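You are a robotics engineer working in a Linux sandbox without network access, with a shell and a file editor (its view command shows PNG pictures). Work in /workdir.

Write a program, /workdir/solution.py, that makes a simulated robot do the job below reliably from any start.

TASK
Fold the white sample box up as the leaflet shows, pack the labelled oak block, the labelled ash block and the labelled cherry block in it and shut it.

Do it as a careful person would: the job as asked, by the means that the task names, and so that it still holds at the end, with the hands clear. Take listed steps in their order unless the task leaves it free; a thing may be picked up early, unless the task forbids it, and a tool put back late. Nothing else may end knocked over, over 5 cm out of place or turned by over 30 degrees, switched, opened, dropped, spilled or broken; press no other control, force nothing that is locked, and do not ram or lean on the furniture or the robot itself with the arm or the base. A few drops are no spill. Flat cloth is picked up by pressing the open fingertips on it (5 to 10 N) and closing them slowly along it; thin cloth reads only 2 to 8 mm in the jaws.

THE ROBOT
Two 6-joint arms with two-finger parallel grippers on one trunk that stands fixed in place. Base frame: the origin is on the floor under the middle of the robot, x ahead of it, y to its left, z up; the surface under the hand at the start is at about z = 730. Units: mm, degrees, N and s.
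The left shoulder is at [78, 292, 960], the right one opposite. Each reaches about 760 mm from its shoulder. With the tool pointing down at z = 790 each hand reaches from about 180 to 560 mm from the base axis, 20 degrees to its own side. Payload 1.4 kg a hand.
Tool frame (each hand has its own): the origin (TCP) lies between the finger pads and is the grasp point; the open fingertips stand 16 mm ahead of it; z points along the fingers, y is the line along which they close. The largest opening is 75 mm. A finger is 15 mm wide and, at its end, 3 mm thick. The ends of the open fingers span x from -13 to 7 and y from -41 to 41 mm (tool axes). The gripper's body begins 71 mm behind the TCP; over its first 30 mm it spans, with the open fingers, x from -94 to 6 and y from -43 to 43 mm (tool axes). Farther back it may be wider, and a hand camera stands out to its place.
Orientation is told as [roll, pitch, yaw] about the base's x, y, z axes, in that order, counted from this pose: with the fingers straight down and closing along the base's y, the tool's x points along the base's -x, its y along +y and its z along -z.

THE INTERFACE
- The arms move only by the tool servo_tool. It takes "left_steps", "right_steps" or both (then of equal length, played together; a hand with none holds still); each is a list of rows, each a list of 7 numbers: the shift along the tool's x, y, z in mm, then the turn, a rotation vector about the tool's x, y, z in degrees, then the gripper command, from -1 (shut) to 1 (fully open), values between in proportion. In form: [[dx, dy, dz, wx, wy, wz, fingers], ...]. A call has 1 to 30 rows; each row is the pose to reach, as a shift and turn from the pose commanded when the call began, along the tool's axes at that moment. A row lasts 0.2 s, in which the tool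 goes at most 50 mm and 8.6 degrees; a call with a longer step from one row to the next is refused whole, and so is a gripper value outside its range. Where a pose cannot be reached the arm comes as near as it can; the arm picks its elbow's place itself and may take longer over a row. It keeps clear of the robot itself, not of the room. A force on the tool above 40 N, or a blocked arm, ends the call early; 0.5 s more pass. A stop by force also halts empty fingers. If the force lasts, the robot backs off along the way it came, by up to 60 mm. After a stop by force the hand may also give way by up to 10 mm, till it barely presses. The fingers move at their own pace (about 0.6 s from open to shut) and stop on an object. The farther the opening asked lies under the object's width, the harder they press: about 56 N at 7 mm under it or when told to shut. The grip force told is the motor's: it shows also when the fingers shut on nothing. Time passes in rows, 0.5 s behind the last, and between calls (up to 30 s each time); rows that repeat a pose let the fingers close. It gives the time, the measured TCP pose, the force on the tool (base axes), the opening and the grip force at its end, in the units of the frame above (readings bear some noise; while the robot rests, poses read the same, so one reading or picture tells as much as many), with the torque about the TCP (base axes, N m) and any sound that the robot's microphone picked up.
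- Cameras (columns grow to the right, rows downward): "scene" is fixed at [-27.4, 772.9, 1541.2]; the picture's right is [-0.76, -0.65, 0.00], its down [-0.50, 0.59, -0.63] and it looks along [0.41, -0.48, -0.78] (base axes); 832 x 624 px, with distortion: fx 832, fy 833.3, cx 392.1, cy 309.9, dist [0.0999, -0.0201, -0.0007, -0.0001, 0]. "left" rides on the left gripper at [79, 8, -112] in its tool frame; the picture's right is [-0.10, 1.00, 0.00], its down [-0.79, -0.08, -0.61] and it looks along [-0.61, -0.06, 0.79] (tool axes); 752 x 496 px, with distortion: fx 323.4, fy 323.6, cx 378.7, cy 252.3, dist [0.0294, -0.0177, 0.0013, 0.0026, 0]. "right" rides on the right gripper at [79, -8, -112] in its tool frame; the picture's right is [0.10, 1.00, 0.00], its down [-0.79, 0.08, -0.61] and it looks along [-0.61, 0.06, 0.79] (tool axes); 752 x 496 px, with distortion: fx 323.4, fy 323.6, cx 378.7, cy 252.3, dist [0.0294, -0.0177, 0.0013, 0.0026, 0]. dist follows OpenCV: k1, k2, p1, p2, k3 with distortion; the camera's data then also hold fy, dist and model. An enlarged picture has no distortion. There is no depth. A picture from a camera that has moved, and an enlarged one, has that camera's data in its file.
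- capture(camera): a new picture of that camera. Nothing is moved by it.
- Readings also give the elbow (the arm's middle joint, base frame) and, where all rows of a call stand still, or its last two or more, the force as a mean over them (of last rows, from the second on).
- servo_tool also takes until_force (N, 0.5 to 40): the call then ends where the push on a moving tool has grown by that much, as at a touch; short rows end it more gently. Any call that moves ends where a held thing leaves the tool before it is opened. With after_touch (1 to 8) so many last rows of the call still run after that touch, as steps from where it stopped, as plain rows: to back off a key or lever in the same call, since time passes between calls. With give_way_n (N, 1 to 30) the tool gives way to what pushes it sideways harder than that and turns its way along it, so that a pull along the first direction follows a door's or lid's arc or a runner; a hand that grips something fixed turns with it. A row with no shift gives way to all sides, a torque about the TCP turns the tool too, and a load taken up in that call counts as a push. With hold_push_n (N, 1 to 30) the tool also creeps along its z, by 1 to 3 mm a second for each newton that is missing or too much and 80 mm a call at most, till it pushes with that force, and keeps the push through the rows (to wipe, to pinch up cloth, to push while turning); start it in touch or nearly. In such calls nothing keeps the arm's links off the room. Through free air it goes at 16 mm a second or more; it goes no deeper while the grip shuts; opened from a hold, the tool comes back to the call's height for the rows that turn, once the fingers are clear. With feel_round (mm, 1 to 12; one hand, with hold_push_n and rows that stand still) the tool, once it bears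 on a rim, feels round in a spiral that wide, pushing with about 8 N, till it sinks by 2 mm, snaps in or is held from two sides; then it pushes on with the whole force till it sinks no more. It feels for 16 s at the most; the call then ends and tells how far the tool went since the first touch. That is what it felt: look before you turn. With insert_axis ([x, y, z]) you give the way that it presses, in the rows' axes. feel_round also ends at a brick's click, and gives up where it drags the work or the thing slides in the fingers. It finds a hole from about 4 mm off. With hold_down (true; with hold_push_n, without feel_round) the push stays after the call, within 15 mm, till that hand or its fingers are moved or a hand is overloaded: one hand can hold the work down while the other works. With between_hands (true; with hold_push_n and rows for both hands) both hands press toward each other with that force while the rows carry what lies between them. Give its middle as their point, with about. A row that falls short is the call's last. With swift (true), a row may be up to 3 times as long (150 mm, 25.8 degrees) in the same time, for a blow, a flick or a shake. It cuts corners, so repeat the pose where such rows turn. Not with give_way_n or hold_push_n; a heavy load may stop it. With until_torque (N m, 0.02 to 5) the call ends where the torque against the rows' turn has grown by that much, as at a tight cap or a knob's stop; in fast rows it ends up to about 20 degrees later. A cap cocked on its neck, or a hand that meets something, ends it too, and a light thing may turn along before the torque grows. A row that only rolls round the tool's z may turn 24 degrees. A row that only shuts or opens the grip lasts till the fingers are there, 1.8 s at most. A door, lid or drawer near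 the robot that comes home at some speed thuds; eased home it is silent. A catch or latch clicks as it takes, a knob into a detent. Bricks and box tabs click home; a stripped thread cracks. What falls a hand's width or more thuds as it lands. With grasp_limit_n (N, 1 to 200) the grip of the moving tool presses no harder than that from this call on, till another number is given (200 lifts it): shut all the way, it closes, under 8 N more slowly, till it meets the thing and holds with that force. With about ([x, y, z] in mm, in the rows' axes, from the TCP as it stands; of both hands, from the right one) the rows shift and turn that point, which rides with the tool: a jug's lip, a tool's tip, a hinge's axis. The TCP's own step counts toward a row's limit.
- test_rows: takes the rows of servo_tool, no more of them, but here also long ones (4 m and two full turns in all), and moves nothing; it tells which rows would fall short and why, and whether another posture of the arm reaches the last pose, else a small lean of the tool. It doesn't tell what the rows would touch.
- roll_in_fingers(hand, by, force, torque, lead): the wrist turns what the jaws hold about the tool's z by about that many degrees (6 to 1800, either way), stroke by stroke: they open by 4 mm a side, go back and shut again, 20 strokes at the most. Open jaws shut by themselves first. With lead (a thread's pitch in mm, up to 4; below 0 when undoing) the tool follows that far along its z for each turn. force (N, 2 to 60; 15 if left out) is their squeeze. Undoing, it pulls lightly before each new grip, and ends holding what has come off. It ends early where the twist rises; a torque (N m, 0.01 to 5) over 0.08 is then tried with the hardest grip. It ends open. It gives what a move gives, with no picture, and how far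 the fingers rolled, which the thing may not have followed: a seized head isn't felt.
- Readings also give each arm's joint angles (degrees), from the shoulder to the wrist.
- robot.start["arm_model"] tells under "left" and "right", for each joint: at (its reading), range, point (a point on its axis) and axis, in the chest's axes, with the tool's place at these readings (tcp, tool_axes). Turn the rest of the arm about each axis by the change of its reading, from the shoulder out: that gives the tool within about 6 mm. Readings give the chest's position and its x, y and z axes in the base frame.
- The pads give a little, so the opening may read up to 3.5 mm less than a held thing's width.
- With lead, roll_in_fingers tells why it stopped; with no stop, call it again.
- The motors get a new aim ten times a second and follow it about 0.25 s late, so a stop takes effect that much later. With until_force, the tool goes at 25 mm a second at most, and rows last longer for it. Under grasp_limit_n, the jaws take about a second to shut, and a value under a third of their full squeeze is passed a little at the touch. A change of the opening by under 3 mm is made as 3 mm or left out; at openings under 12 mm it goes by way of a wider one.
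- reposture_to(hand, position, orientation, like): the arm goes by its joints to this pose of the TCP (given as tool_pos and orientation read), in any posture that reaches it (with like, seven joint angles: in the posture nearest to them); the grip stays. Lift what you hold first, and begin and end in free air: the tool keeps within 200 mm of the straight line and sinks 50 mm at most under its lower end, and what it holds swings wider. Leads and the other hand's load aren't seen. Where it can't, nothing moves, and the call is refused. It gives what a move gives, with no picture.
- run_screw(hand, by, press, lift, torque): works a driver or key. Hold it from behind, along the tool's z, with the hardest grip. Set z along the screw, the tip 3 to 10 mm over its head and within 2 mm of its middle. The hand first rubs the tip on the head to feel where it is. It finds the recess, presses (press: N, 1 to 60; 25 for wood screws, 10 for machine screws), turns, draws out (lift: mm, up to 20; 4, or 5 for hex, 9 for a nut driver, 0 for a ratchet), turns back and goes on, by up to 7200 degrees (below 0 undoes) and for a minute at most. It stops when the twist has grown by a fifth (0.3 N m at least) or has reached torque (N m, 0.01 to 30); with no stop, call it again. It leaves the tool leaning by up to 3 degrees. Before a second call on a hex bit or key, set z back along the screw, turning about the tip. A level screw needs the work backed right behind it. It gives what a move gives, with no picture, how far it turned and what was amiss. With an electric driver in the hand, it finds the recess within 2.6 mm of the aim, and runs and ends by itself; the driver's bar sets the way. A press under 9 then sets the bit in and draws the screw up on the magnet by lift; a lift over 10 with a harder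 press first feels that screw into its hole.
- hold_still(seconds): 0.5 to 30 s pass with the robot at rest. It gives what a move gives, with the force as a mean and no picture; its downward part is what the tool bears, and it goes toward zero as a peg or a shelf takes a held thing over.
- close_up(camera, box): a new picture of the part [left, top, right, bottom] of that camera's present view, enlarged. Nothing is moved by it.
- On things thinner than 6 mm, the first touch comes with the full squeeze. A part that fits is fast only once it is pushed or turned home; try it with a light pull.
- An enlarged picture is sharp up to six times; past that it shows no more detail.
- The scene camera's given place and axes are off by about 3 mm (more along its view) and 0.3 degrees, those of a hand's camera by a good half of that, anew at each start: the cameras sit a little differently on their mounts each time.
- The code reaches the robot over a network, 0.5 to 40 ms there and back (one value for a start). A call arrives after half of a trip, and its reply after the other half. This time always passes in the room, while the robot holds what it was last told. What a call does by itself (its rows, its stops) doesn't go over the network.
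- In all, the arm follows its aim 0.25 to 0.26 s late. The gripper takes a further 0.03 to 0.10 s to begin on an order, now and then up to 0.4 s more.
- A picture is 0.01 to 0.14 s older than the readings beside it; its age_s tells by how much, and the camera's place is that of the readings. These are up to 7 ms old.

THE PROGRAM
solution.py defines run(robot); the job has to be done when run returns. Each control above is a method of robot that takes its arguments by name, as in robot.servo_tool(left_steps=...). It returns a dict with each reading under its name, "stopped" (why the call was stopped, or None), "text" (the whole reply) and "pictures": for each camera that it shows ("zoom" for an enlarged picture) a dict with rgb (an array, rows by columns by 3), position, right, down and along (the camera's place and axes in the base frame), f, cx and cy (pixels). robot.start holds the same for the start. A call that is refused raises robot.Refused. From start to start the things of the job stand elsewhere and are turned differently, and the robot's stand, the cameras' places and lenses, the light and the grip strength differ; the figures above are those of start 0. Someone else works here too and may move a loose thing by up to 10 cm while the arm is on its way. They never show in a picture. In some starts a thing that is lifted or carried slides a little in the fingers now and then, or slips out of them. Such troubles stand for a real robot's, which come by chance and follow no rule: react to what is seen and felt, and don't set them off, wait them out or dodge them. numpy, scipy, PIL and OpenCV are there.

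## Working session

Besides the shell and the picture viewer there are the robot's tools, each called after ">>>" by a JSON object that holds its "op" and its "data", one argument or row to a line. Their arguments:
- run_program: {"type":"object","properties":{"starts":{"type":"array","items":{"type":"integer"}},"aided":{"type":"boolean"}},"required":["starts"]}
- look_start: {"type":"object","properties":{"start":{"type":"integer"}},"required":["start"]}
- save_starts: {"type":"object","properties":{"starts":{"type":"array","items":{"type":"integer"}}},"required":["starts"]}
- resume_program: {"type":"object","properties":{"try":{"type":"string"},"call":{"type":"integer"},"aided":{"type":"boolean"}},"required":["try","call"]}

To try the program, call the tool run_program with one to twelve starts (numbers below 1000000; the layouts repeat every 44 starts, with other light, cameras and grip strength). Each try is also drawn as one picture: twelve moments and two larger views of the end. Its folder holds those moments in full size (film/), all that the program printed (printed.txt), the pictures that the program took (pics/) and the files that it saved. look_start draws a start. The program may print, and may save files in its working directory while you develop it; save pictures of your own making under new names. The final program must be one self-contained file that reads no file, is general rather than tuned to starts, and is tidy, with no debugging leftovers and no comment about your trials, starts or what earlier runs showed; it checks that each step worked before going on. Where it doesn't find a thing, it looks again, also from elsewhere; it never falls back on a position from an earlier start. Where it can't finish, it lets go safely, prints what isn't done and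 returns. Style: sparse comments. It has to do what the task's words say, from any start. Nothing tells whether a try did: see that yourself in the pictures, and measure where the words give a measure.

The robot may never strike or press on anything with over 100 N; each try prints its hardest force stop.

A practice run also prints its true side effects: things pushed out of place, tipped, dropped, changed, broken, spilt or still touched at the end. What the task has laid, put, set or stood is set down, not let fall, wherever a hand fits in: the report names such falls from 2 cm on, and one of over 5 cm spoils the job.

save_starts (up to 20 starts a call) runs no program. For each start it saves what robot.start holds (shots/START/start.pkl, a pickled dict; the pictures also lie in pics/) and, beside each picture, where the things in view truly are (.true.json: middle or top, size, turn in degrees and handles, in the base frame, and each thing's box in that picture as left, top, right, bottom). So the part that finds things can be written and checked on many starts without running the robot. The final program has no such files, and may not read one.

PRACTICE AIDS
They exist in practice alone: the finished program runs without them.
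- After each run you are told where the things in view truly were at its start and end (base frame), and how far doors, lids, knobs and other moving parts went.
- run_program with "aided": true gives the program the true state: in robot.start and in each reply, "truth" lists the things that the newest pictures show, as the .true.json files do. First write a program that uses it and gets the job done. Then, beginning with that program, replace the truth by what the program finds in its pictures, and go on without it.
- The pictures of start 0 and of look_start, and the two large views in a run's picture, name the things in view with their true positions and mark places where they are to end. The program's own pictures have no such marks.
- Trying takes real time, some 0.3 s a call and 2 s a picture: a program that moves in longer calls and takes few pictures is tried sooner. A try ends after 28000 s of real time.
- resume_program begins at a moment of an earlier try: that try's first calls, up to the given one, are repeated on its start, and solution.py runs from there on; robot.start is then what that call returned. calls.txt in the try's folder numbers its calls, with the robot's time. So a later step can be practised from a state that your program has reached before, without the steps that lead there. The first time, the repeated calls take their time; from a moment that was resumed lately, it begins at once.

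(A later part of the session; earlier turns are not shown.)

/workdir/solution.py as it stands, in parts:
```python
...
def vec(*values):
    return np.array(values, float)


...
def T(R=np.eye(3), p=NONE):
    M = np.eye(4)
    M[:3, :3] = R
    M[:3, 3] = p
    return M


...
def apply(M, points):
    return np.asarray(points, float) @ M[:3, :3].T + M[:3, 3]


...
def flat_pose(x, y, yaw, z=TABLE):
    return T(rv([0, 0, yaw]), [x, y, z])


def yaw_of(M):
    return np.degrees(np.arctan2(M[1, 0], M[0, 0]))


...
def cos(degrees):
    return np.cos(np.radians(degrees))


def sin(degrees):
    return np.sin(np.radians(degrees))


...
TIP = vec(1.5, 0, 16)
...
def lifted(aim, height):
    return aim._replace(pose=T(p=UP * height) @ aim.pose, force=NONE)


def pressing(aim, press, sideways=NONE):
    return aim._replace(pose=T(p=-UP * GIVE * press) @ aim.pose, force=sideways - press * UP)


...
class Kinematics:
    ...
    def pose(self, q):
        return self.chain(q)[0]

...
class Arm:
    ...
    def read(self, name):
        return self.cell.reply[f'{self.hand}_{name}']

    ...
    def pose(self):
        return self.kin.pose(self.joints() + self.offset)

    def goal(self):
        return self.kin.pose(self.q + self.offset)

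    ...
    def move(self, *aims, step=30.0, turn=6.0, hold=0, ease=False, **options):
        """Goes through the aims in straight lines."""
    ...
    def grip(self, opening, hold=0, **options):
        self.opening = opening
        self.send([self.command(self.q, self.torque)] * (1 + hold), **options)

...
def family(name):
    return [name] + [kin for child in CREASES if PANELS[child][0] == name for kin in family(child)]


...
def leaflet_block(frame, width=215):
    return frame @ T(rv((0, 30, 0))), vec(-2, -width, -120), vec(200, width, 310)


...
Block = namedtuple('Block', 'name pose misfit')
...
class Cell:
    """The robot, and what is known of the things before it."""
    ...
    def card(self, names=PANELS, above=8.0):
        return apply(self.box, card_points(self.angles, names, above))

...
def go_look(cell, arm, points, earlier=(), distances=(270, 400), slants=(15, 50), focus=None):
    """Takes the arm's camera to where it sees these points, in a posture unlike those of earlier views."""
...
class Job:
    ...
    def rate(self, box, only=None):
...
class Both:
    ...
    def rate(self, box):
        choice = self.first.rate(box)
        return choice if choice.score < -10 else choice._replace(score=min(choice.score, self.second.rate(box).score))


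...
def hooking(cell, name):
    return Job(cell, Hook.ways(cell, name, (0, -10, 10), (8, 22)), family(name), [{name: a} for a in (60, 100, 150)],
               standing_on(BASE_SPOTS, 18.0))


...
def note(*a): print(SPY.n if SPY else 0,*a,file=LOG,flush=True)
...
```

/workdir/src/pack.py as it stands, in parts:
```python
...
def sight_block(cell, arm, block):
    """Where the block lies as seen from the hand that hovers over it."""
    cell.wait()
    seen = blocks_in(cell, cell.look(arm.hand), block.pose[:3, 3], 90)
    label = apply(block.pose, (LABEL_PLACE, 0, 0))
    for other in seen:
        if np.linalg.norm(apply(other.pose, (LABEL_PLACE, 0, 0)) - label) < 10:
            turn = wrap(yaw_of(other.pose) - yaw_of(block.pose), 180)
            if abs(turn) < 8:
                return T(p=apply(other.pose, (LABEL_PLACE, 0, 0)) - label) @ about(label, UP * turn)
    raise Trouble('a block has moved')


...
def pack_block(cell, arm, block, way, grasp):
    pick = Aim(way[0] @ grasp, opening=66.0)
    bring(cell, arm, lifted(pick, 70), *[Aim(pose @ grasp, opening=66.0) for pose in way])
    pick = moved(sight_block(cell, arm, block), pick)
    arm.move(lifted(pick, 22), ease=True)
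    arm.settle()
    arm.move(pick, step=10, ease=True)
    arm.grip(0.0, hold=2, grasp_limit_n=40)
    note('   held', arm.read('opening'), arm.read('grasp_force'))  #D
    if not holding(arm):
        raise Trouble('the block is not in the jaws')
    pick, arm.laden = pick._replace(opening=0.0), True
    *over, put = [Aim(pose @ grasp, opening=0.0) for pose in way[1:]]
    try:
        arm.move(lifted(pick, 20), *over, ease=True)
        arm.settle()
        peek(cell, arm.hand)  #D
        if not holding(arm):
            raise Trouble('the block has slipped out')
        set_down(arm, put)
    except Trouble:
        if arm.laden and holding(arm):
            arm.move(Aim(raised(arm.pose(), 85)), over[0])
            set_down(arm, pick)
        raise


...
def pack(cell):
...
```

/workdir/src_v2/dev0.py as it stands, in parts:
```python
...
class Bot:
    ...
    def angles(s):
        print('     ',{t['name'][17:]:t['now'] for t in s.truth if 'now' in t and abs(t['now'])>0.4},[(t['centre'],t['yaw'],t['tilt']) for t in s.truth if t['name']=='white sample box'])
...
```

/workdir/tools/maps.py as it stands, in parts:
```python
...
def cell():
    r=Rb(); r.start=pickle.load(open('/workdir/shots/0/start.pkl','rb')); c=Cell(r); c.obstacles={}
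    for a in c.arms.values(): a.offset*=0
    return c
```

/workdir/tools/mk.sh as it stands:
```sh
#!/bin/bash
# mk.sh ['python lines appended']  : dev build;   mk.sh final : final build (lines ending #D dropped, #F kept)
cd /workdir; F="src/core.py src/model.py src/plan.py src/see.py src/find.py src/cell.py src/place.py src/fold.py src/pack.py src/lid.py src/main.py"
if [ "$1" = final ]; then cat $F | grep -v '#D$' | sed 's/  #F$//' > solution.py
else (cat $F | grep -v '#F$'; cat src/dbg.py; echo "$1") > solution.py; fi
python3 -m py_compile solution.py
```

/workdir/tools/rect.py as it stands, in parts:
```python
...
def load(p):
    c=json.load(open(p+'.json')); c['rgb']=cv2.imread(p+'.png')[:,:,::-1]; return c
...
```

>>> {"op": "run_program", "data": {
  "starts": [0,12,17],
  "aided": true
}}

```text
start 0: the program ran to its end; ended at 74 s after 51 calls; force stops 0; side effects: none; picture: runs/071_start0/film.png
truly, at the start (base frame, mm): white sample box middle [336.0, 246.0, 731.0], turned -7.0 degrees; labelled oak block middle [517.0, -143.0, 751.0], turned 71.0 degrees; white sample box inside top [336.0, 248.0, 733.0], turned -7.0 degrees; labelled ash block middle [441.0, -117.0, 751.0], turned 71.0 degrees; labelled cherry block middle [366.0, -90.0, 751.0], turned 71.0 degrees; order board middle [441.0, -117.0, 736.0], turned 71.0 degrees; white sample box inner wall middle [317.0, 82.0, 731.0], turned to 0.0 degrees (shut 90.0, open 0.0); white sample box front wall middle [324.0, 136.0, 731.0], turned to -0.0 degrees (shut 90.0, open 0.0); white sample box wall top middle [320.0, 109.0, 731.0], turned to -0.0 degrees (shut 90.0, open 0.0); white sample box left front ear middle [204.0, 148.0, 731.0], turned to -0.0 degrees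 (shut 90.0, open 0.0); white sample box left side middle [216.0, 260.0, 731.0], turned to 0.0 degrees (shut 90.0, open 0.0); white sample box right front ear middle [443.0, 121.0, 731.0], turned to -0.0 degrees (shut 90.0, open 0.0); white sample box right side middle [456.0, 232.0, 731.0], turned to 0.0 degrees (shut 90.0, open 0.0); white sample box back wall middle [349.0, 356.0, 731.0], turned to -0.0 degrees (shut 90.0, open 0.0); white sample box left back ear middle [229.0, 369.0, 731.0], turned to 0.0 degrees (shut 90.0, open 0.0); white sample box right back ear middle [469.0, 342.0, 731.0], turned to 0.0 degrees (shut 90.0, open 0.0)
truly, at the end (base frame, mm): white sample box middle [336.0, 246.0, 731.0], turned -7.0 degrees; labelled oak block middle [517.0, -143.0, 751.0], turned 71.0 degrees; white sample box inside top [336.0, 248.0, 733.0], turned -7.0 degrees; labelled ash block middle [441.0, -117.0, 751.0], turned 71.0 degrees; labelled cherry block middle [366.0, -90.0, 751.0], turned 71.0 degrees; white sample box back wall middle [349.0, 356.0, 731.0], turned to -0.0 degrees (shut 90.0, open 0.0); white sample box lid middle [361.0, 461.0, 731.0], turned to 0.0 degrees (shut 90.0, open 0.0); white sample box left back ear middle [229.0, 369.0, 731.0], turned to 0.0 degrees (shut 90.0, open 0.0); white sample box left lid wing middle [252.0, 477.0, 731.0], turned to 0.0 degrees (shut 90.0, open 0.0); white sample box right back ear middle [469.0, 342.0, 731.0], turned to 0.0 degrees (shut 90.0, open 0.0); white sample box right lid wing middle [471.0, 451.0, 731.0], turned to 0.0 degrees (shut 90.0, open 0.0); white sample box left side middle [216.0, 260.0, 731.0], turned to 0.0 degrees (shut 90.0, open 0.0); white sample box right side middle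 [456.0, 232.0, 731.0], turned to 0.0 degrees (shut 90.0, open 0.0); white sample box lid flap middle [373.0, 561.0, 731.0], turned to 0.0 degrees (shut 90.0, open 0.0); white sample box front wall middle [324.0, 136.0, 731.0], turned to -0.0 degrees (shut 90.0, open 0.0); box leaflet middle [661.0, 278.0, 863.0], turned -94.0 degrees
truly, parts that move: white sample box inner wall turns from 90 (shut) to 0 (open) degrees: 0 at the start, 0 to 0 on the way, 0 at the end; white sample box front wall turns from 90 (shut) to 0 (open) degrees: -0 at the start, -0 to -0 on the way, -0 at the end; white sample box wall top turns from 90 (shut) to 0 (open) degrees: -0 at the start, -0 to -0 on the way, -0 at the end; white sample box left front ear turns from 90 (shut) to 0 (open) degrees: -0 at the start, -0 to -0 on the way, -0 at the end; white sample box left side turns from 90 (shut) to 0 (open) degrees: 0 at the start, 0 to 0 on the way, 0 at the end; white sample box right front ear turns from 90 (shut) to 0 (open) degrees: -0 at the start, -0 to -0 on the way, -0 at the end; white sample box right side turns from 90 (shut) to 0 (open) degrees: 0 at the start, 0 to 0 on the way, 0 at the end; white sample box back wall turns from 90 (shut) to 0 (open) degrees: -0 at the start, -0 to -0 on the way, -0 at the end
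The box is folded, packed and shut.

start 12: the program ran to its end; ended at 90 s after 52 calls; force stops 0; side effects: none; picture: runs/071_start12/film.png
truly, at the start (base frame, mm): white sample box middle [424.0, 129.0, 731.0], turned -4.0 degrees; labelled oak block middle [399.0, -262.0, 751.0], turned -75.0 degrees; white sample box inside top [424.0, 130.0, 733.0], turned -4.0 degrees; labelled ash block middle [477.0, -242.0, 751.0], turned -75.0 degrees; labelled cherry block middle [554.0, -222.0, 751.0], turned -75.0 degrees; white sample box left front ear middle [297.0, 24.0, 731.0], turned to -0.0 degrees (shut 90.0, open 0.0); white sample box left side middle [304.0, 136.0, 731.0], turned to 0.0 degrees (shut 90.0, open 0.0); white sample box front wall middle [417.0, 18.0, 731.0], turned to -0.0 degrees (shut 90.0, open 0.0); white sample box wall top middle [416.0, -9.0, 731.0], turned to -0.0 degrees (shut 90.0, open 0.0); white sample box inner wall middle [414.0, -36.0, 731.0], turned to 0.0 degrees (shut 90.0, open 0.0); white sample box left back ear middle [311.0, 246.0, 731.0], turned to 0.0 degrees (shut 90.0, open 0.0); order board middle [477.0, -242.0, 736.0], turned -75.0 degrees; white sample box back wall middle [431.0, 239.0, 731.0], turned to -0.0 degrees (shut 90.0, open 0.0); white sample box right front ear middle [538.0, 9.0, 731.0], turned to -0.0 degrees (shut 90.0, open 0.0); white sample box right side middle [545.0, 121.0, 731.0], turned to 0.0 degrees (shut 90.0, open 0.0); white sample box left lid wing middle [328.0, 355.0, 731.0], turned to 0.0 degrees (shut 90.0, open 0.0)
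truly, at the end (base frame, mm): white sample box middle [424.0, 129.0, 731.0], turned -4.0 degrees; labelled oak block middle [399.0, -262.0, 751.0], turned -75.0 degrees; white sample box inside top [424.0, 130.0, 733.0], turned -4.0 degrees; labelled ash block middle [477.0, -242.0, 751.0], turned -75.0 degrees; labelled cherry block middle [554.0, -222.0, 751.0], turned -75.0 degrees; white sample box left lid wing middle [328.0, 355.0, 731.0], turned to 0.0 degrees (shut 90.0, open 0.0); white sample box lid middle [438.0, 345.0, 731.0], turned to 0.0 degrees (shut 90.0, open 0.0); white sample box left back ear middle [311.0, 246.0, 731.0], turned to 0.0 degrees (shut 90.0, open 0.0); white sample box lid flap middle [444.0, 445.0, 731.0], turned to 0.0 degrees (shut 90.0, open 0.0); white sample box back wall middle [431.0, 239.0, 731.0], turned to -0.0 degrees (shut 90.0, open 0.0); order board middle [477.0, -242.0, 736.0], turned -75.0 degrees; white sample box right lid wing middle [549.0, 341.0, 731.0], turned to 0.0 degrees (shut 90.0, open 0.0); white sample box left side middle [304.0, 136.0, 731.0], turned to 0.0 degrees (shut 90.0, open 0.0); white sample box right back ear middle [551.0, 231.0, 731.0], turned to 0.0 degrees (shut 90.0, open 0.0); white sample box right side middle [545.0, 121.0, 731.0], turned to 0.0 degrees (shut 90.0, open 0.0)
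truly, parts that move: white sample box left front ear turns from 90 (shut) to 0 (open) degrees: -0 at the start, -0 to -0 on the way, -0 at the end; white sample box left side turns from 90 (shut) to 0 (open) degrees: 0 at the start, 0 to 0 on the way, 0 at the end; white sample box front wall turns from 90 (shut) to 0 (open) degrees: -0 at the start, -0 to -0 on the way, -0 at the end; white sample box wall top turns from 90 (shut) to 0 (open) degrees: -0 at the start, -0 to -0 on the way, -0 at the end; white sample box inner wall turns from 90 (shut) to 0 (open) degrees: 0 at the start, 0 to 0 on the way, 0 at the end; white sample box left back ear turns from 90 (shut) to 0 (open) degrees: 0 at the start, 0 to 0 on the way, 0 at the end; white sample box back wall turns from 90 (shut) to 0 (open) degrees: -0 at the start, -0 to -0 on the way, -0 at the end; white sample box right front ear turns from 90 (shut) to 0 (open) degrees: -0 at the start, -0 to -0 on the way, -0 at the end
The box is folded, packed and shut.

start 17: the program ran to its end; ended at 89 s after 52 calls; force stops 0; side effects: none; picture: runs/071_start17/film.png
truly, at the start (base frame, mm): white sample box middle [469.0, 211.0, 731.0], turned 22.0 degrees; labelled oak block middle [742.0, -149.0, 751.0], turned 66.0 degrees; white sample box inside top [468.0, 213.0, 733.0], turned 22.0 degrees; labelled ash block middle [669.0, -116.0, 751.0], turned 66.0 degrees; labelled cherry block middle [596.0, -84.0, 751.0], turned 66.0 degrees; white sample box left side middle [357.0, 166.0, 731.0], turned to 0.0 degrees (shut 90.0, open 0.0); white sample box left back ear middle [316.0, 268.0, 731.0], turned to 0.0 degrees (shut 90.0, open 0.0); white sample box left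 front ear middle [399.0, 61.0, 731.0], turned to -0.0 degrees (shut 90.0, open 0.0); white sample box back wall middle [427.0, 314.0, 731.0], turned to -0.0 degrees (shut 90.0, open 0.0); white sample box left lid wing middle [284.0, 373.0, 731.0], turned to 0.0 degrees (shut 90.0, open 0.0); white sample box inner wall middle [531.0, 58.0, 731.0], turned to -0.0 degrees (shut 90.0, open 0.0); white sample box front wall middle [510.0, 108.0, 731.0], turned to -0.0 degrees (shut 90.0, open 0.0); white sample box wall top middle [521.0, 83.0, 731.0], turned to -0.0 degrees (shut 90.0, open 0.0); white sample box lid middle [387.0, 411.0, 731.0], turned to -0.0 degrees (shut 90.0, open 0.0); order board middle [669.0, -116.0, 736.0], turned 66.0 degrees; white sample box right side middle [581.0, 256.0, 731.0], turned to 0.0 degrees (shut 90.0, open 0.0)
truly, at the end (base frame, mm): white sample box middle [469.0, 211.0, 731.0], turned 22.0 degrees; labelled oak block middle [742.0, -149.0, 751.0], turned 66.0 degrees; white sample box inside top [468.0, 213.0, 733.0], turned 22.0 degrees; labelled ash block middle [669.0, -116.0, 751.0], turned 66.0 degrees; labelled cherry block middle [596.0, -84.0, 751.0], turned 66.0 degrees; white sample box left lid wing middle [284.0, 373.0, 731.0], turned to 0.0 degrees (shut 90.0, open 0.0); white sample box lid middle [387.0, 411.0, 731.0], turned to -0.0 degrees (shut 90.0, open 0.0); white sample box left back ear middle [316.0, 268.0, 731.0], turned to 0.0 degrees (shut 90.0, open 0.0); white sample box back wall middle [427.0, 314.0, 731.0], turned to -0.0 degrees (shut 90.0, open 0.0); white sample box lid flap middle [349.0, 505.0, 731.0], turned to 0.0 degrees (shut 90.0, open 0.0); white sample box right lid wing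 middle [489.0, 456.0, 731.0], turned to 0.0 degrees (shut 90.0, open 0.0); white sample box right back ear middle [539.0, 358.0, 731.0], turned to 0.0 degrees (shut 90.0, open 0.0); white sample box left side middle [357.0, 166.0, 731.0], turned to 0.0 degrees (shut 90.0, open 0.0); white sample box right side middle [581.0, 256.0, 731.0], turned to 0.0 degrees (shut 90.0, open 0.0); white sample box left front ear middle [399.0, 61.0, 731.0], turned to -0.0 degrees (shut 90.0, open 0.0)
truly, parts that move: white sample box left side turns from 90 (shut) to 0 (open) degrees: 0 at the start, 0 to 0 on the way, 0 at the end; white sample box left back ear turns from 90 (shut) to 0 (open) degrees: 0 at the start, 0 to 0 on the way, 0 at the end; white sample box left front ear turns from 90 (shut) to 0 (open) degrees: -0 at the start, -0 to -0 on the way, -0 at the end; white sample box back wall turns from 90 (shut) to 0 (open) degrees: -0 at the start, -0 to -0 on the way, -0 at the end; white sample box left lid wing turns from 90 (shut) to 0 (open) degrees: 0 at the start, 0 to 0 on the way, 0 at the end; white sample box inner wall turns from 90 (shut) to 0 (open) degrees: -0 at the start, -0 to -0 on the way, -0 at the end; white sample box front wall turns from 90 (shut) to 0 (open) degrees: -0 at the start, -0 to -0 on the way, -0 at the end; white sample box wall top turns from 90 (shut) to 0 (open) degrees: -0 at the start, -0 to -0 on the way, -0 at the end
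The box is folded, packed and shut.
```

```bash
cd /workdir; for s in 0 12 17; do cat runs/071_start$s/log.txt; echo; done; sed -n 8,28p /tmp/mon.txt
```

```text
0 == finding the things t0 cpu1 wall0
0 -- ck
38 calibrated 8 8 err [-2.6  2.7  0.3] leaflet [558. 287.] 64 slip [0.55, 0.5, 0.59, 0.13, 0.08, 0.11] min share 0.89
38    left [ 0.  -0.4  0.8 -0.6  0.1  0.1] [ 3.3 -0.2 -1.1 -0.1 -0.2  0. ]
38    right [-0.5  1.6 -0.7  1.4 -0.5  3.6] [-3.3  1.9  0.  -0.1  0.1  0. ]
39   blocks p18 cherry cherry [-4.1  4.2  0. ] -1 m2 ;
39   blocks p18
39   blocks p18 cherry cherry [-2.1  4.4  0. ] 0 m2 ; ash ash [-3.1  5.   0. ] 0 m3 ; oak oak [-5.   4.9  0. ] 0 m3 ;
42   blocks p19 oak oak [-7.   0.2  0. ] 0 m2 ; cherry cherry [-6.1  0.9  0. ] 0 m2 ; ash ash [-6.2  1.   0. ] 0 m3 ;
42 board [ 434.8 -116. ] 71 edge 180.0
48 check p22 t66 sup 442 0.96 err [-2.5  2.6  0.3]  |  box(336, 246, -7, 0) 
51    peek p23 
51 END t74 cpu15 wall94 mem401

0 == finding the things t0 cpu1 wall0
0 -- ck
39 calibrated 8 8 err [-6.  -6.  -0.2] leaflet [707. 143.] 43 slip [0.68, 0.63, 0.62, 0.16, 0.13, 0.11] min share 0.88
39    left [ 0.2 -0.4  0.8 -0.2 -1.6  1.1] [ 2.1 -2.1  0.5 -0.3 -0.2  0. ]
39    right [ 0.   0.9 -0.   2.2  2.5 -1.7] [-1.1  0.4 -2.3 -0.   0.1 -0. ]
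40   blocks p18 cherry cherry [-10.2  -4.4   0. ] -1 m3 ; ash ash [-8.4 -3.3  0. ] -1 m10 ;
40   blocks p18 ash ash [  0.3 -44.7   0. ] 179 m2 ; oak oak [-9.  -5.7  0. ] -1 m2 ;
40   blocks p18 oak oak [-7.6 -3.6  0. ] -1 m2 ; ash ash [-8.9 -4.   0. ] -1 m3 ; cherry cherry [-10.   -4.4   0. ] 0 m3 ;
43   blocks p19 oak oak [-12.3 -13.9   0. ] -1 m3 ; ash ash [-14.  -14.7   0. ] -1 m3 ; cherry cherry [-15.7 -15.9   0. ] -1 m3 ;
43 board [ 463.  -256.7] -76 edge 264.0
49 check p22 t84 sup 447 0.95 err [-5.9 -5.7 -0.2]  |  box(424, 129, -4, 0) 
52    peek p23 
52 END t90 cpu15 wall104 mem401

0 == finding the things t0 cpu1 wall0
0 -- ck
39 calibrated 8 8 err [-3.8 -3.9 -0.8] leaflet [765. 346.] 57 slip [0.93, 0.58, 0.6, 0.16, 0.12, 0.09] min share 0.86
39    left [ 1.9 -0.5  0.8 -0.5  2.  -1.6] [ 1.4 -1.  -0.8 -0.2 -0.1  0. ]
39    right [-0.6  1.7 -1.4  3.5  1.8  0.5] [-1.9  2.9  0.5 -0.3 -0.1 -0. ]
40   blocks p18 cherry cherry [-8.2 -3.3  0. ] 0 m4 ; oak oak [-10.5  -4.9   0. ] -1 m4 ; ash ash [-9.9 -4.3  0. ] -2 m6 ;
40   blocks p18
40   blocks p18 cherry cherry [-8.1 -3.6  0. ] -1 m5 ;
43   blocks p19 cherry cherry [ -6.3 -14.    0. ] -1 m2 ; ash ash [ -7.7 -15.2   0. ] -1 m2 ; oak oak [ -9.1 -15.5   0. ] -1 m4 ;
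43 board [ 661.3 -131.2] 65 edge 312.0
49 check p22 t83 sup 499 0.93 err [-4.1 -3.1 -0.7]  |  box(469, 211, 22, 0) 
52    peek p23 
52 END t89 cpu15 wall101 mem403

12:39:01
  PID %CPU   RSS CMD
    1  0.2 14420 /process_api --firecracker-init --addr 0.0.0.0:2024 --max-ws-buffer-size 32768 --block-local-connections --log-vsock-port 5002 --cont
 9478  0.1     0 [kdamond.0]
 9723  0.0  4208 bash -c for i in $(seq 60); do date +%T; ps -eo pid,pcpu,rss,cmd --sort=-pcpu | head -6 | cut -c1-150; sleep 10; done
 9570  0.0     0 [kworker/0:0-mm_percpu_wq]
12:39:11
  PID %CPU   RSS CMD
    1  0.2 13976 /process_api --firecracker-init --addr 0.0.0.0:2024 --max-ws-buffer-size 32768 --block-local-connections --log-vsock-port 5002 --cont
 9478  0.1     0 [kdamond.0]
 9570  0.0     0 [kworker/0:0-virtio_vsock]
 9723  0.0  4208 bash -c for i in $(seq 60); do date +%T; ps -eo pid,pcpu,rss,cmd --sort=-pcpu | head -6 | cut -c1-150; sleep 10; done
12:39:21
  PID %CPU   RSS CMD
    1  0.2 13976 /process_api --firecracker-init --addr 0.0.0.0:2024 --max-ws-buffer-size 32768 --block-local-connections --log-vsock-port 5002 --cont
 9478  0.1     0 [kdamond.0]
 9570  0.0     0 [kworker/0:0-virtio_vsock]
 9723  0.0  4208 bash -c for i in $(seq 60); do date +%T; ps -eo pid,pcpu,rss,cmd --sort=-pcpu | head -6 | cut -c1-150; sleep 10; done
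```

```bash
cd /workdir && python3 - <<'E'
def sub(f,a,b):
    s=open(f).read(); assert s.count(a)==1,(f,a,s.count(a)); open(f,'w').write(s.replace(a,b))
sub('src/pack.py',"- label) < 10:","- label) < 22:")
sub('src/pack.py',"""    arm.move(pick, step=10, ease=True)
    arm.grip(0.0, hold=2, grasp_limit_n=40)
    note('   held', arm.read('opening'), arm.read('grasp_force'))  #D
""","""    arm.move(pick, pressing(lifted(pick, -7), 5), step=6, hold=1)
    error = apply(arm.pose(), TIP)[2] - apply(arm.goal(), TIP)[2]
    pick = lifted(pick, np.clip(error, -4, 6))
    arm.move(pick, step=3)
    arm.grip(0.0, hold=2, grasp_limit_n=40)
    note('   held', arm.read('opening'), arm.read('grasp_force'), 'touch %.1f' % error)  #D
""")
E
cat > tools/fake.py <<'E'
# dry run of solution.py (dev build) with an ideal robot and ideal sight: python3 tools/fake.py layouts...   -> /tmp/fake/N/log.txt
import sys,pickle,numpy as np,time,os
src=open('/workdir/solution.py').read(); LAY=pickle.load(open('/workdir/layouts.pkl','rb'))
def one(i):
    os.makedirs(f'/tmp/fake/{i}',exist_ok=True); os.chdir(f'/tmp/fake/{i}'); G={}; exec(src,G); L=LAY[i]; g=type('g',(),G)
    st=pickle.load(open(f'/workdir/shots/{i}/start.pkl','rb')); blocks=dict(L['blocks'])
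    class R:
        Refused=RuntimeError
        def __init__(s): s.start=st; s.r={k:v for k,v in st.items() if k not in('pictures','arm_model')}; s.r["stopped"]=None; s.r["text"]=""
        def servo_tool(s,**kw):
            for h,a in G['SPY'].cell.arms.items():
                rows=kw.get(h+'_steps')
                if rows:
                    s.r[h+'_joint angles']=list(np.insert(a.q,2,0)); o=(rows[-1][6]+1)*37.5; s.r[h+'_opening']=o if o>1.5 else s.thick; n=len(rows)
            s.r['time']+=0.5+0.2*n
            return dict(s.r)
        thick=2.4
        def __getattr__(s,n): return lambda **kw: {**s.r,'pictures':{}}
    def survey(c):
        E=L['edge']; c.box=L['box']; c.table_edge=E[0,3]+(E[1,3]-150)*np.tan(np.radians(g.yaw_of(E)))
        c.obstacles={'leaflet':g.leaflet_block(L['leaflet']),'board':(L['board'],g.vec(-70,-125,-12),g.vec(70,125,30))}; g.note('edge',round(c.table_edge),'leaflet',L['leaflet'][:2,3])
    def check(c,*w):
        shown={n for x in w for n in g.family(x)}
        for a in c.arms.values(): g.go_look(c,a,c.card(above=-9)[:-1:6],focus=c.card(shown or g.PANELS,-9)[:-1:3])
    def scout(c,a,spot,earlier=(),radius=130):
        ring=np.arange(0,360,20); g.go_look(c,a,spot+radius*np.c_[g.cos(ring),g.sin(ring),0*ring],earlier,(280,420),(0,28))
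        return [g.Block(n,p,1) for n,p in blocks.items() if np.linalg.norm((p[:3,3]-spot)[:2])<radius+60]
    pb,db=G['pack_block'],G['drag_block']
    def pack_block(c,a,b,way,grasp): R.thick=41; pb(c,a,b,way,grasp); R.thick=2.4; blocks[b.name]=way[-1]
    def drag_block(c,a,b,o):
        db(c,a,b,o); d=g.apply(a.goal(),g.TIP)-b.pose[:3,3]; d[2]=0; blocks[b.name]=g.T(p=d)@b.pose; g.note('dragged',d,a.goal()[:3,2])
    G.update(check=check,glance=lambda c,a:0,peek=lambda *a:0,scout=scout,sight_block=lambda *a:np.eye(4),pack_block=pack_block,drag_block=drag_block); G['STEPS'][0]=('find',survey)
    def wrap(cls,f):
        r=G[cls].run
        def run(w): r(w); f(w,w.cell.angles)
        G[cls].run=run
    def roll(w,A): A.update(G['LATCHED']); w.cell.heard='click, click'
    wrap('Raise',lambda w,A:A.update(front=20.,top=14.,inner=8.)); wrap('Roll',roll); wrap('Pinch',lambda w,A:A.update({w.name:6.})); wrap('Hook',lambda w,A:A.update({w.name:99. if w.name=='tuck' else 82.}))
    wrap('Curl',lambda w,A:A.update({w.name:30. if A[w.name]<10 else 60.})); wrap('Ear',lambda w,A:A.update({w.name:80.})); wrap('Lift',lambda w,A:A.update(back=25.,lid=11.)); wrap('Push',lambda w,A:0)
    print(i,end=' '); G['run'](R()); sys.stdout.flush()
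for i in sys.argv[1:]: one(int(i))
E
tools/mk.sh; export OMP_NUM_THREADS=1 OPENBLAS_NUM_THREADS=1; time python3 tools/fake.py 0; grep -E "DO|==|searched|TROUBLE|pack|END|carry|Error|File" /tmp/fake/0/log.txt
```

```text
0 Not done: folding the sides up, folding the ears in, raising the front wall, locking the front wall, folding the lid's flaps, packing the blocks, shutting the lid (the arms have no room at the box).
0 == find t0 cpu1 wall0
0 == folding the sides up t0 cpu1 wall0
0    searched 20 -2 False
2 END t5 cpu6 wall5 mem135
real	0m6.043s
user	0m5.580s
sys	0m0.253s
```

```bash
cd /workdir && cat > tools/env.py <<'E'
# offline planning helpers: exec(open('tools/env.py').read()); c=cell_for(layout)
import pickle,os,sys,time
os.chdir('/tmp'); exec(open('/workdir/solution.py').read()); LOG=sys.stdout; LAY=pickle.load(open('/workdir/layouts.pkl','rb'))
def cell_for(i,free=False):
    class R: start=pickle.load(open(f'/workdir/shots/{i}/start.pkl','rb'))
    c=Cell(R()); L=LAY[i]; E=L['edge']; c.box=L['box']; c.table_edge=E[0,3]+(E[1,3]-150)*np.tan(np.radians(yaw_of(E)))
    c.obstacles={} if free else {'leaflet':leaflet_block(L['leaflet']),'board':(L['board'],vec(-70,-125,-12),vec(70,125,30))}
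    return c
E
cat > /tmp/p1.py <<'E'
exec(open('/workdir/tools/env.py').read())
c=cell_for(0,True); c.angles['side+']=5
for name in('side+','side-'):
  J=hooking(c,name); print(name)
  for yaw in(-30,0,30):
    for x in(330,380,430,480):
        out=''
        for y in(50,150,250):
            ch=J.rate(flat_pose(x,y,yaw)); w=ch.work
            out+='%-52s'%('%3.0f %s %s h%s %.0f'%(ch.score,w.arm.hand[0],[int(k) for k in w.key[2:]],apply(ch.holds[0].pose,ch.holds[0].at)[:2].round(),ch.holds[0].force[2]) if w else '-')
        print(yaw,x,out)
E
python3 /tmp/p1.py; grep -h score runs/030_start0/printed.txt runs/028_start0/printed.txt
```

```text
side+
-30 330   5 r [-60, 1, 10, 22] h[-25.  45.] -18              -5 l [30, 1, -10, 8] h[-25. -45.] -18               -4 l [0, 1, -10, 8] h[-25. -45.] -12               
-30 380  -0 r [-60, 1, 10, 22] h[-25.  45.] -18             -11 l [0, 1, 0, 8] h[-25. -45.] -18                 -11 l [30, 1, 0, 8] h[-25.   0.] -12                
-30 430  -9 r [-60, 1, 10, 8] h[-25.  45.] -18              -33 l [-30, 1, 0, 8] h[-25. -45.] -13               -28 l [-30, 1, 10, 8] h[-25. -45.] -13              
-30 480 -57 r [-60, 1, 10, 8] h[-25.  45.] -18              -73 l [0, -1, -10, 8] h[-25.   0.] -12              -48 l [-30, 1, 10, 8] h[ 25. -45.] -11              
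0 330  -1 r [-60, 1, 10, 8] h[-25.  45.] -18               -7 l [60, 1, 0, 8] h[-25. -45.] -18                 -8 l [0, 1, -10, 8] h[-25. -45.] -12               
0 380   6 l [60, 1, -10, 8] h[-25. -45.] -18                2 l [60, 1, -10, 8] h[-25. -45.] -18               -1 l [30, 1, -10, 8] h[-25. -45.] -14              
0 430 -15 l [60, 1, -10, 8] h[-25.   0.] -18               -4 l [60, 1, -10, 8] h[-25.   0.] -15               -9 l [0, 1, -10, 8] h[-25. -45.] -13               
0 480 -66 l [60, 1, -10, 8] h[-25.   0.] -17              -56 l [30, 1, -10, 8] h[-25.   0.] -12              -53 l [0, 1, 0, 8] h[-25. -45.] -11                 
30 330   5 l [60, -1, 10, 22] h[-25. -45.] -18              -0 l [60, -1, 0, 22] h[-25. -45.] -18               -4 l [-30, -1, -10, 8] h[-25.  45.] -11            
30 380   5 l [60, -1, 10, 22] h[-25. -45.] -18               5 l [60, -1, 10, 22] h[-25. -45.] -18               4 l [60, 1, -10, 22] h[-25. -45.] -11             
30 430   1 l [60, -1, 10, 8] h[-25. -45.] -18               -8 l [60, -1, 0, 8] h[-25. -45.] -18                -1 l [60, 1, -10, 8] h[-25. -45.] -11              
30 480 -25 l [60, -1, 10, 8] h[-25. -45.] -18              -11 l [60, 1, -10, 8] h[-25.   0.] -12               -5 l [30, 1, -10, 8] h[-25. -45.] -11              
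side-
-30 330   8 l [-60, -1, -10, 8] h[25.  0.] -18                8 l [-60, -1, -10, 8] h[25.  0.] -18                8 l [-60, -1, -10, 8] h[25.  0.] -12              
-30 380  17 l [-60, -1, -10, 22] h[25.  0.] -18              13 l [-60, -1, -10, 22] h[25.  0.] -15              12 l [0, -1, -10, 8] h[ 25. -45.] -14              
-30 430  13 l [0, -1, 0, 22] h[ 25. -45.] -18                12 l [0, -1, -10, 8] h[ 25. -45.] -15               14 l [0, -1, -10, 22] h[ 25. -45.] -11             
-30 480  12 l [0, -1, 0, 22] h[ 25. -45.] -17                11 l [0, -1, 0, 22] h[ 25. -45.] -14                 6 l [0, -1, -10, 22] h[ 25. -45.] -11             
0 330 -39 r [0, -1, 0, 8] h[25.  0.] -18                  -39 l [0, 1, 0, 8] h[ 25. -45.] -18                 -39 l [0, 1, 0, 8] h[  0. -45.] -16                 
0 380 -28 r [30, -1, -10, 8] h[25.  0.] -18                 9 l [-30, -1, -10, 8] h[ 25. -45.] -18              5 l [-30, -1, -10, 8] h[ 25. -45.] -11            
0 430 -26 l [-60, 1, 0, 22] h[25.  0.] -18                  4 l [-60, -1, 0, 22] h[25.  0.] -13                -4 l [-30, -1, 0, 8] h[ 25. -45.] -11              
0 480 -28 r [60, -1, 0, 22] h[25.  0.] -18                  1 l [-60, -1, 0, 22] h[ 25. -45.] -13             -25 l [-30, -1, 0, 22] h[  0. -45.] -11             
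30 330   8 r [60, 1, -10, 8] h[25.  0.] -18                  8 r [60, 1, -10, 8] h[25.  0.] -18                -10 r [60, 1, -10, 8] h[25.  0.] -18                
30 380  17 r [60, 1, -10, 22] h[25.  0.] -18                12 r [60, 1, -10, 22] h[25. 45.] -18               -47 l [0, 1, 10, 8] h[ 25. -45.] -12                
30 430  12 r [0, 1, 0, 22] h[25. 45.] -18                   12 r [60, 1, 0, 22] h[25. 45.] -18                 -49 l [30, 1, -10, 8] h[-25.   0.] -11              
30 480  11 r [0, 1, 0, 22] h[25. 45.] -18                  -50 l [-30, 1, -10, 8] h[-25.  45.] -12             -63 l [-60, 1, 0, 22] h[-25. -45.] -11              
score 11 Pinch left [96.5  0.   0. ] 0 [-0.  1.  0.]
score 11 Hook left [96.5 30.   0. ] 8 [-0.  -1.   0.2] hold [-25. -45.   3.] [ 0.6  0.3 -0.7] -14.0
score 10 Pinch left [-96.5 -60.    0. ] 0 [0. 1. 0.]
score 6 Hook right [-96.5 -60.    0. ] 8 [0.  1.  0.2] hold [25. 45.  3.] [ 0.  0. -1.] -18.0
score 27 Ear left   [-0.9 -0.3  0. ] hold [ -60. -165.    3.] [ 0.  0. -1.] -10.0
score 13 Ear left   [-0.9  0.3  0. ] hold [   0. -165.    3.] [ 0.  0. -1.] -10.0
score 15 Ear left   [-0.2  1.   0. ] hold [ -60. -165.    3.] [ 0.  0. -1.] -10.0
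score 25 Ear right   [-0.5  0.9  0. ] hold [  0. 180.   3.] [ 0.  0. -1.] -10.0
score 16 Pinch left [96.5  0.   0. ] 0 [-0.  1.  0.]
score 16 Hook left [96.5 60.   0. ] 8 [-0. -1.  0.] hold [-25. -45.   3.] [ 0.   0.4 -0.9] -18.0
score 10 Pinch left [-96.5 -60.    0. ] 0 [0. 1. 0.]
score 16 Pinch left [-96.5 -60.    0. ] 0 [0. 1. 0.]
score 16 Hook left [-96.5  30.    0. ] 8 [-0.  -1.   0.2] hold [ 25. -45.   3.] [ 0.   0.6 -0.8] -16.0
```

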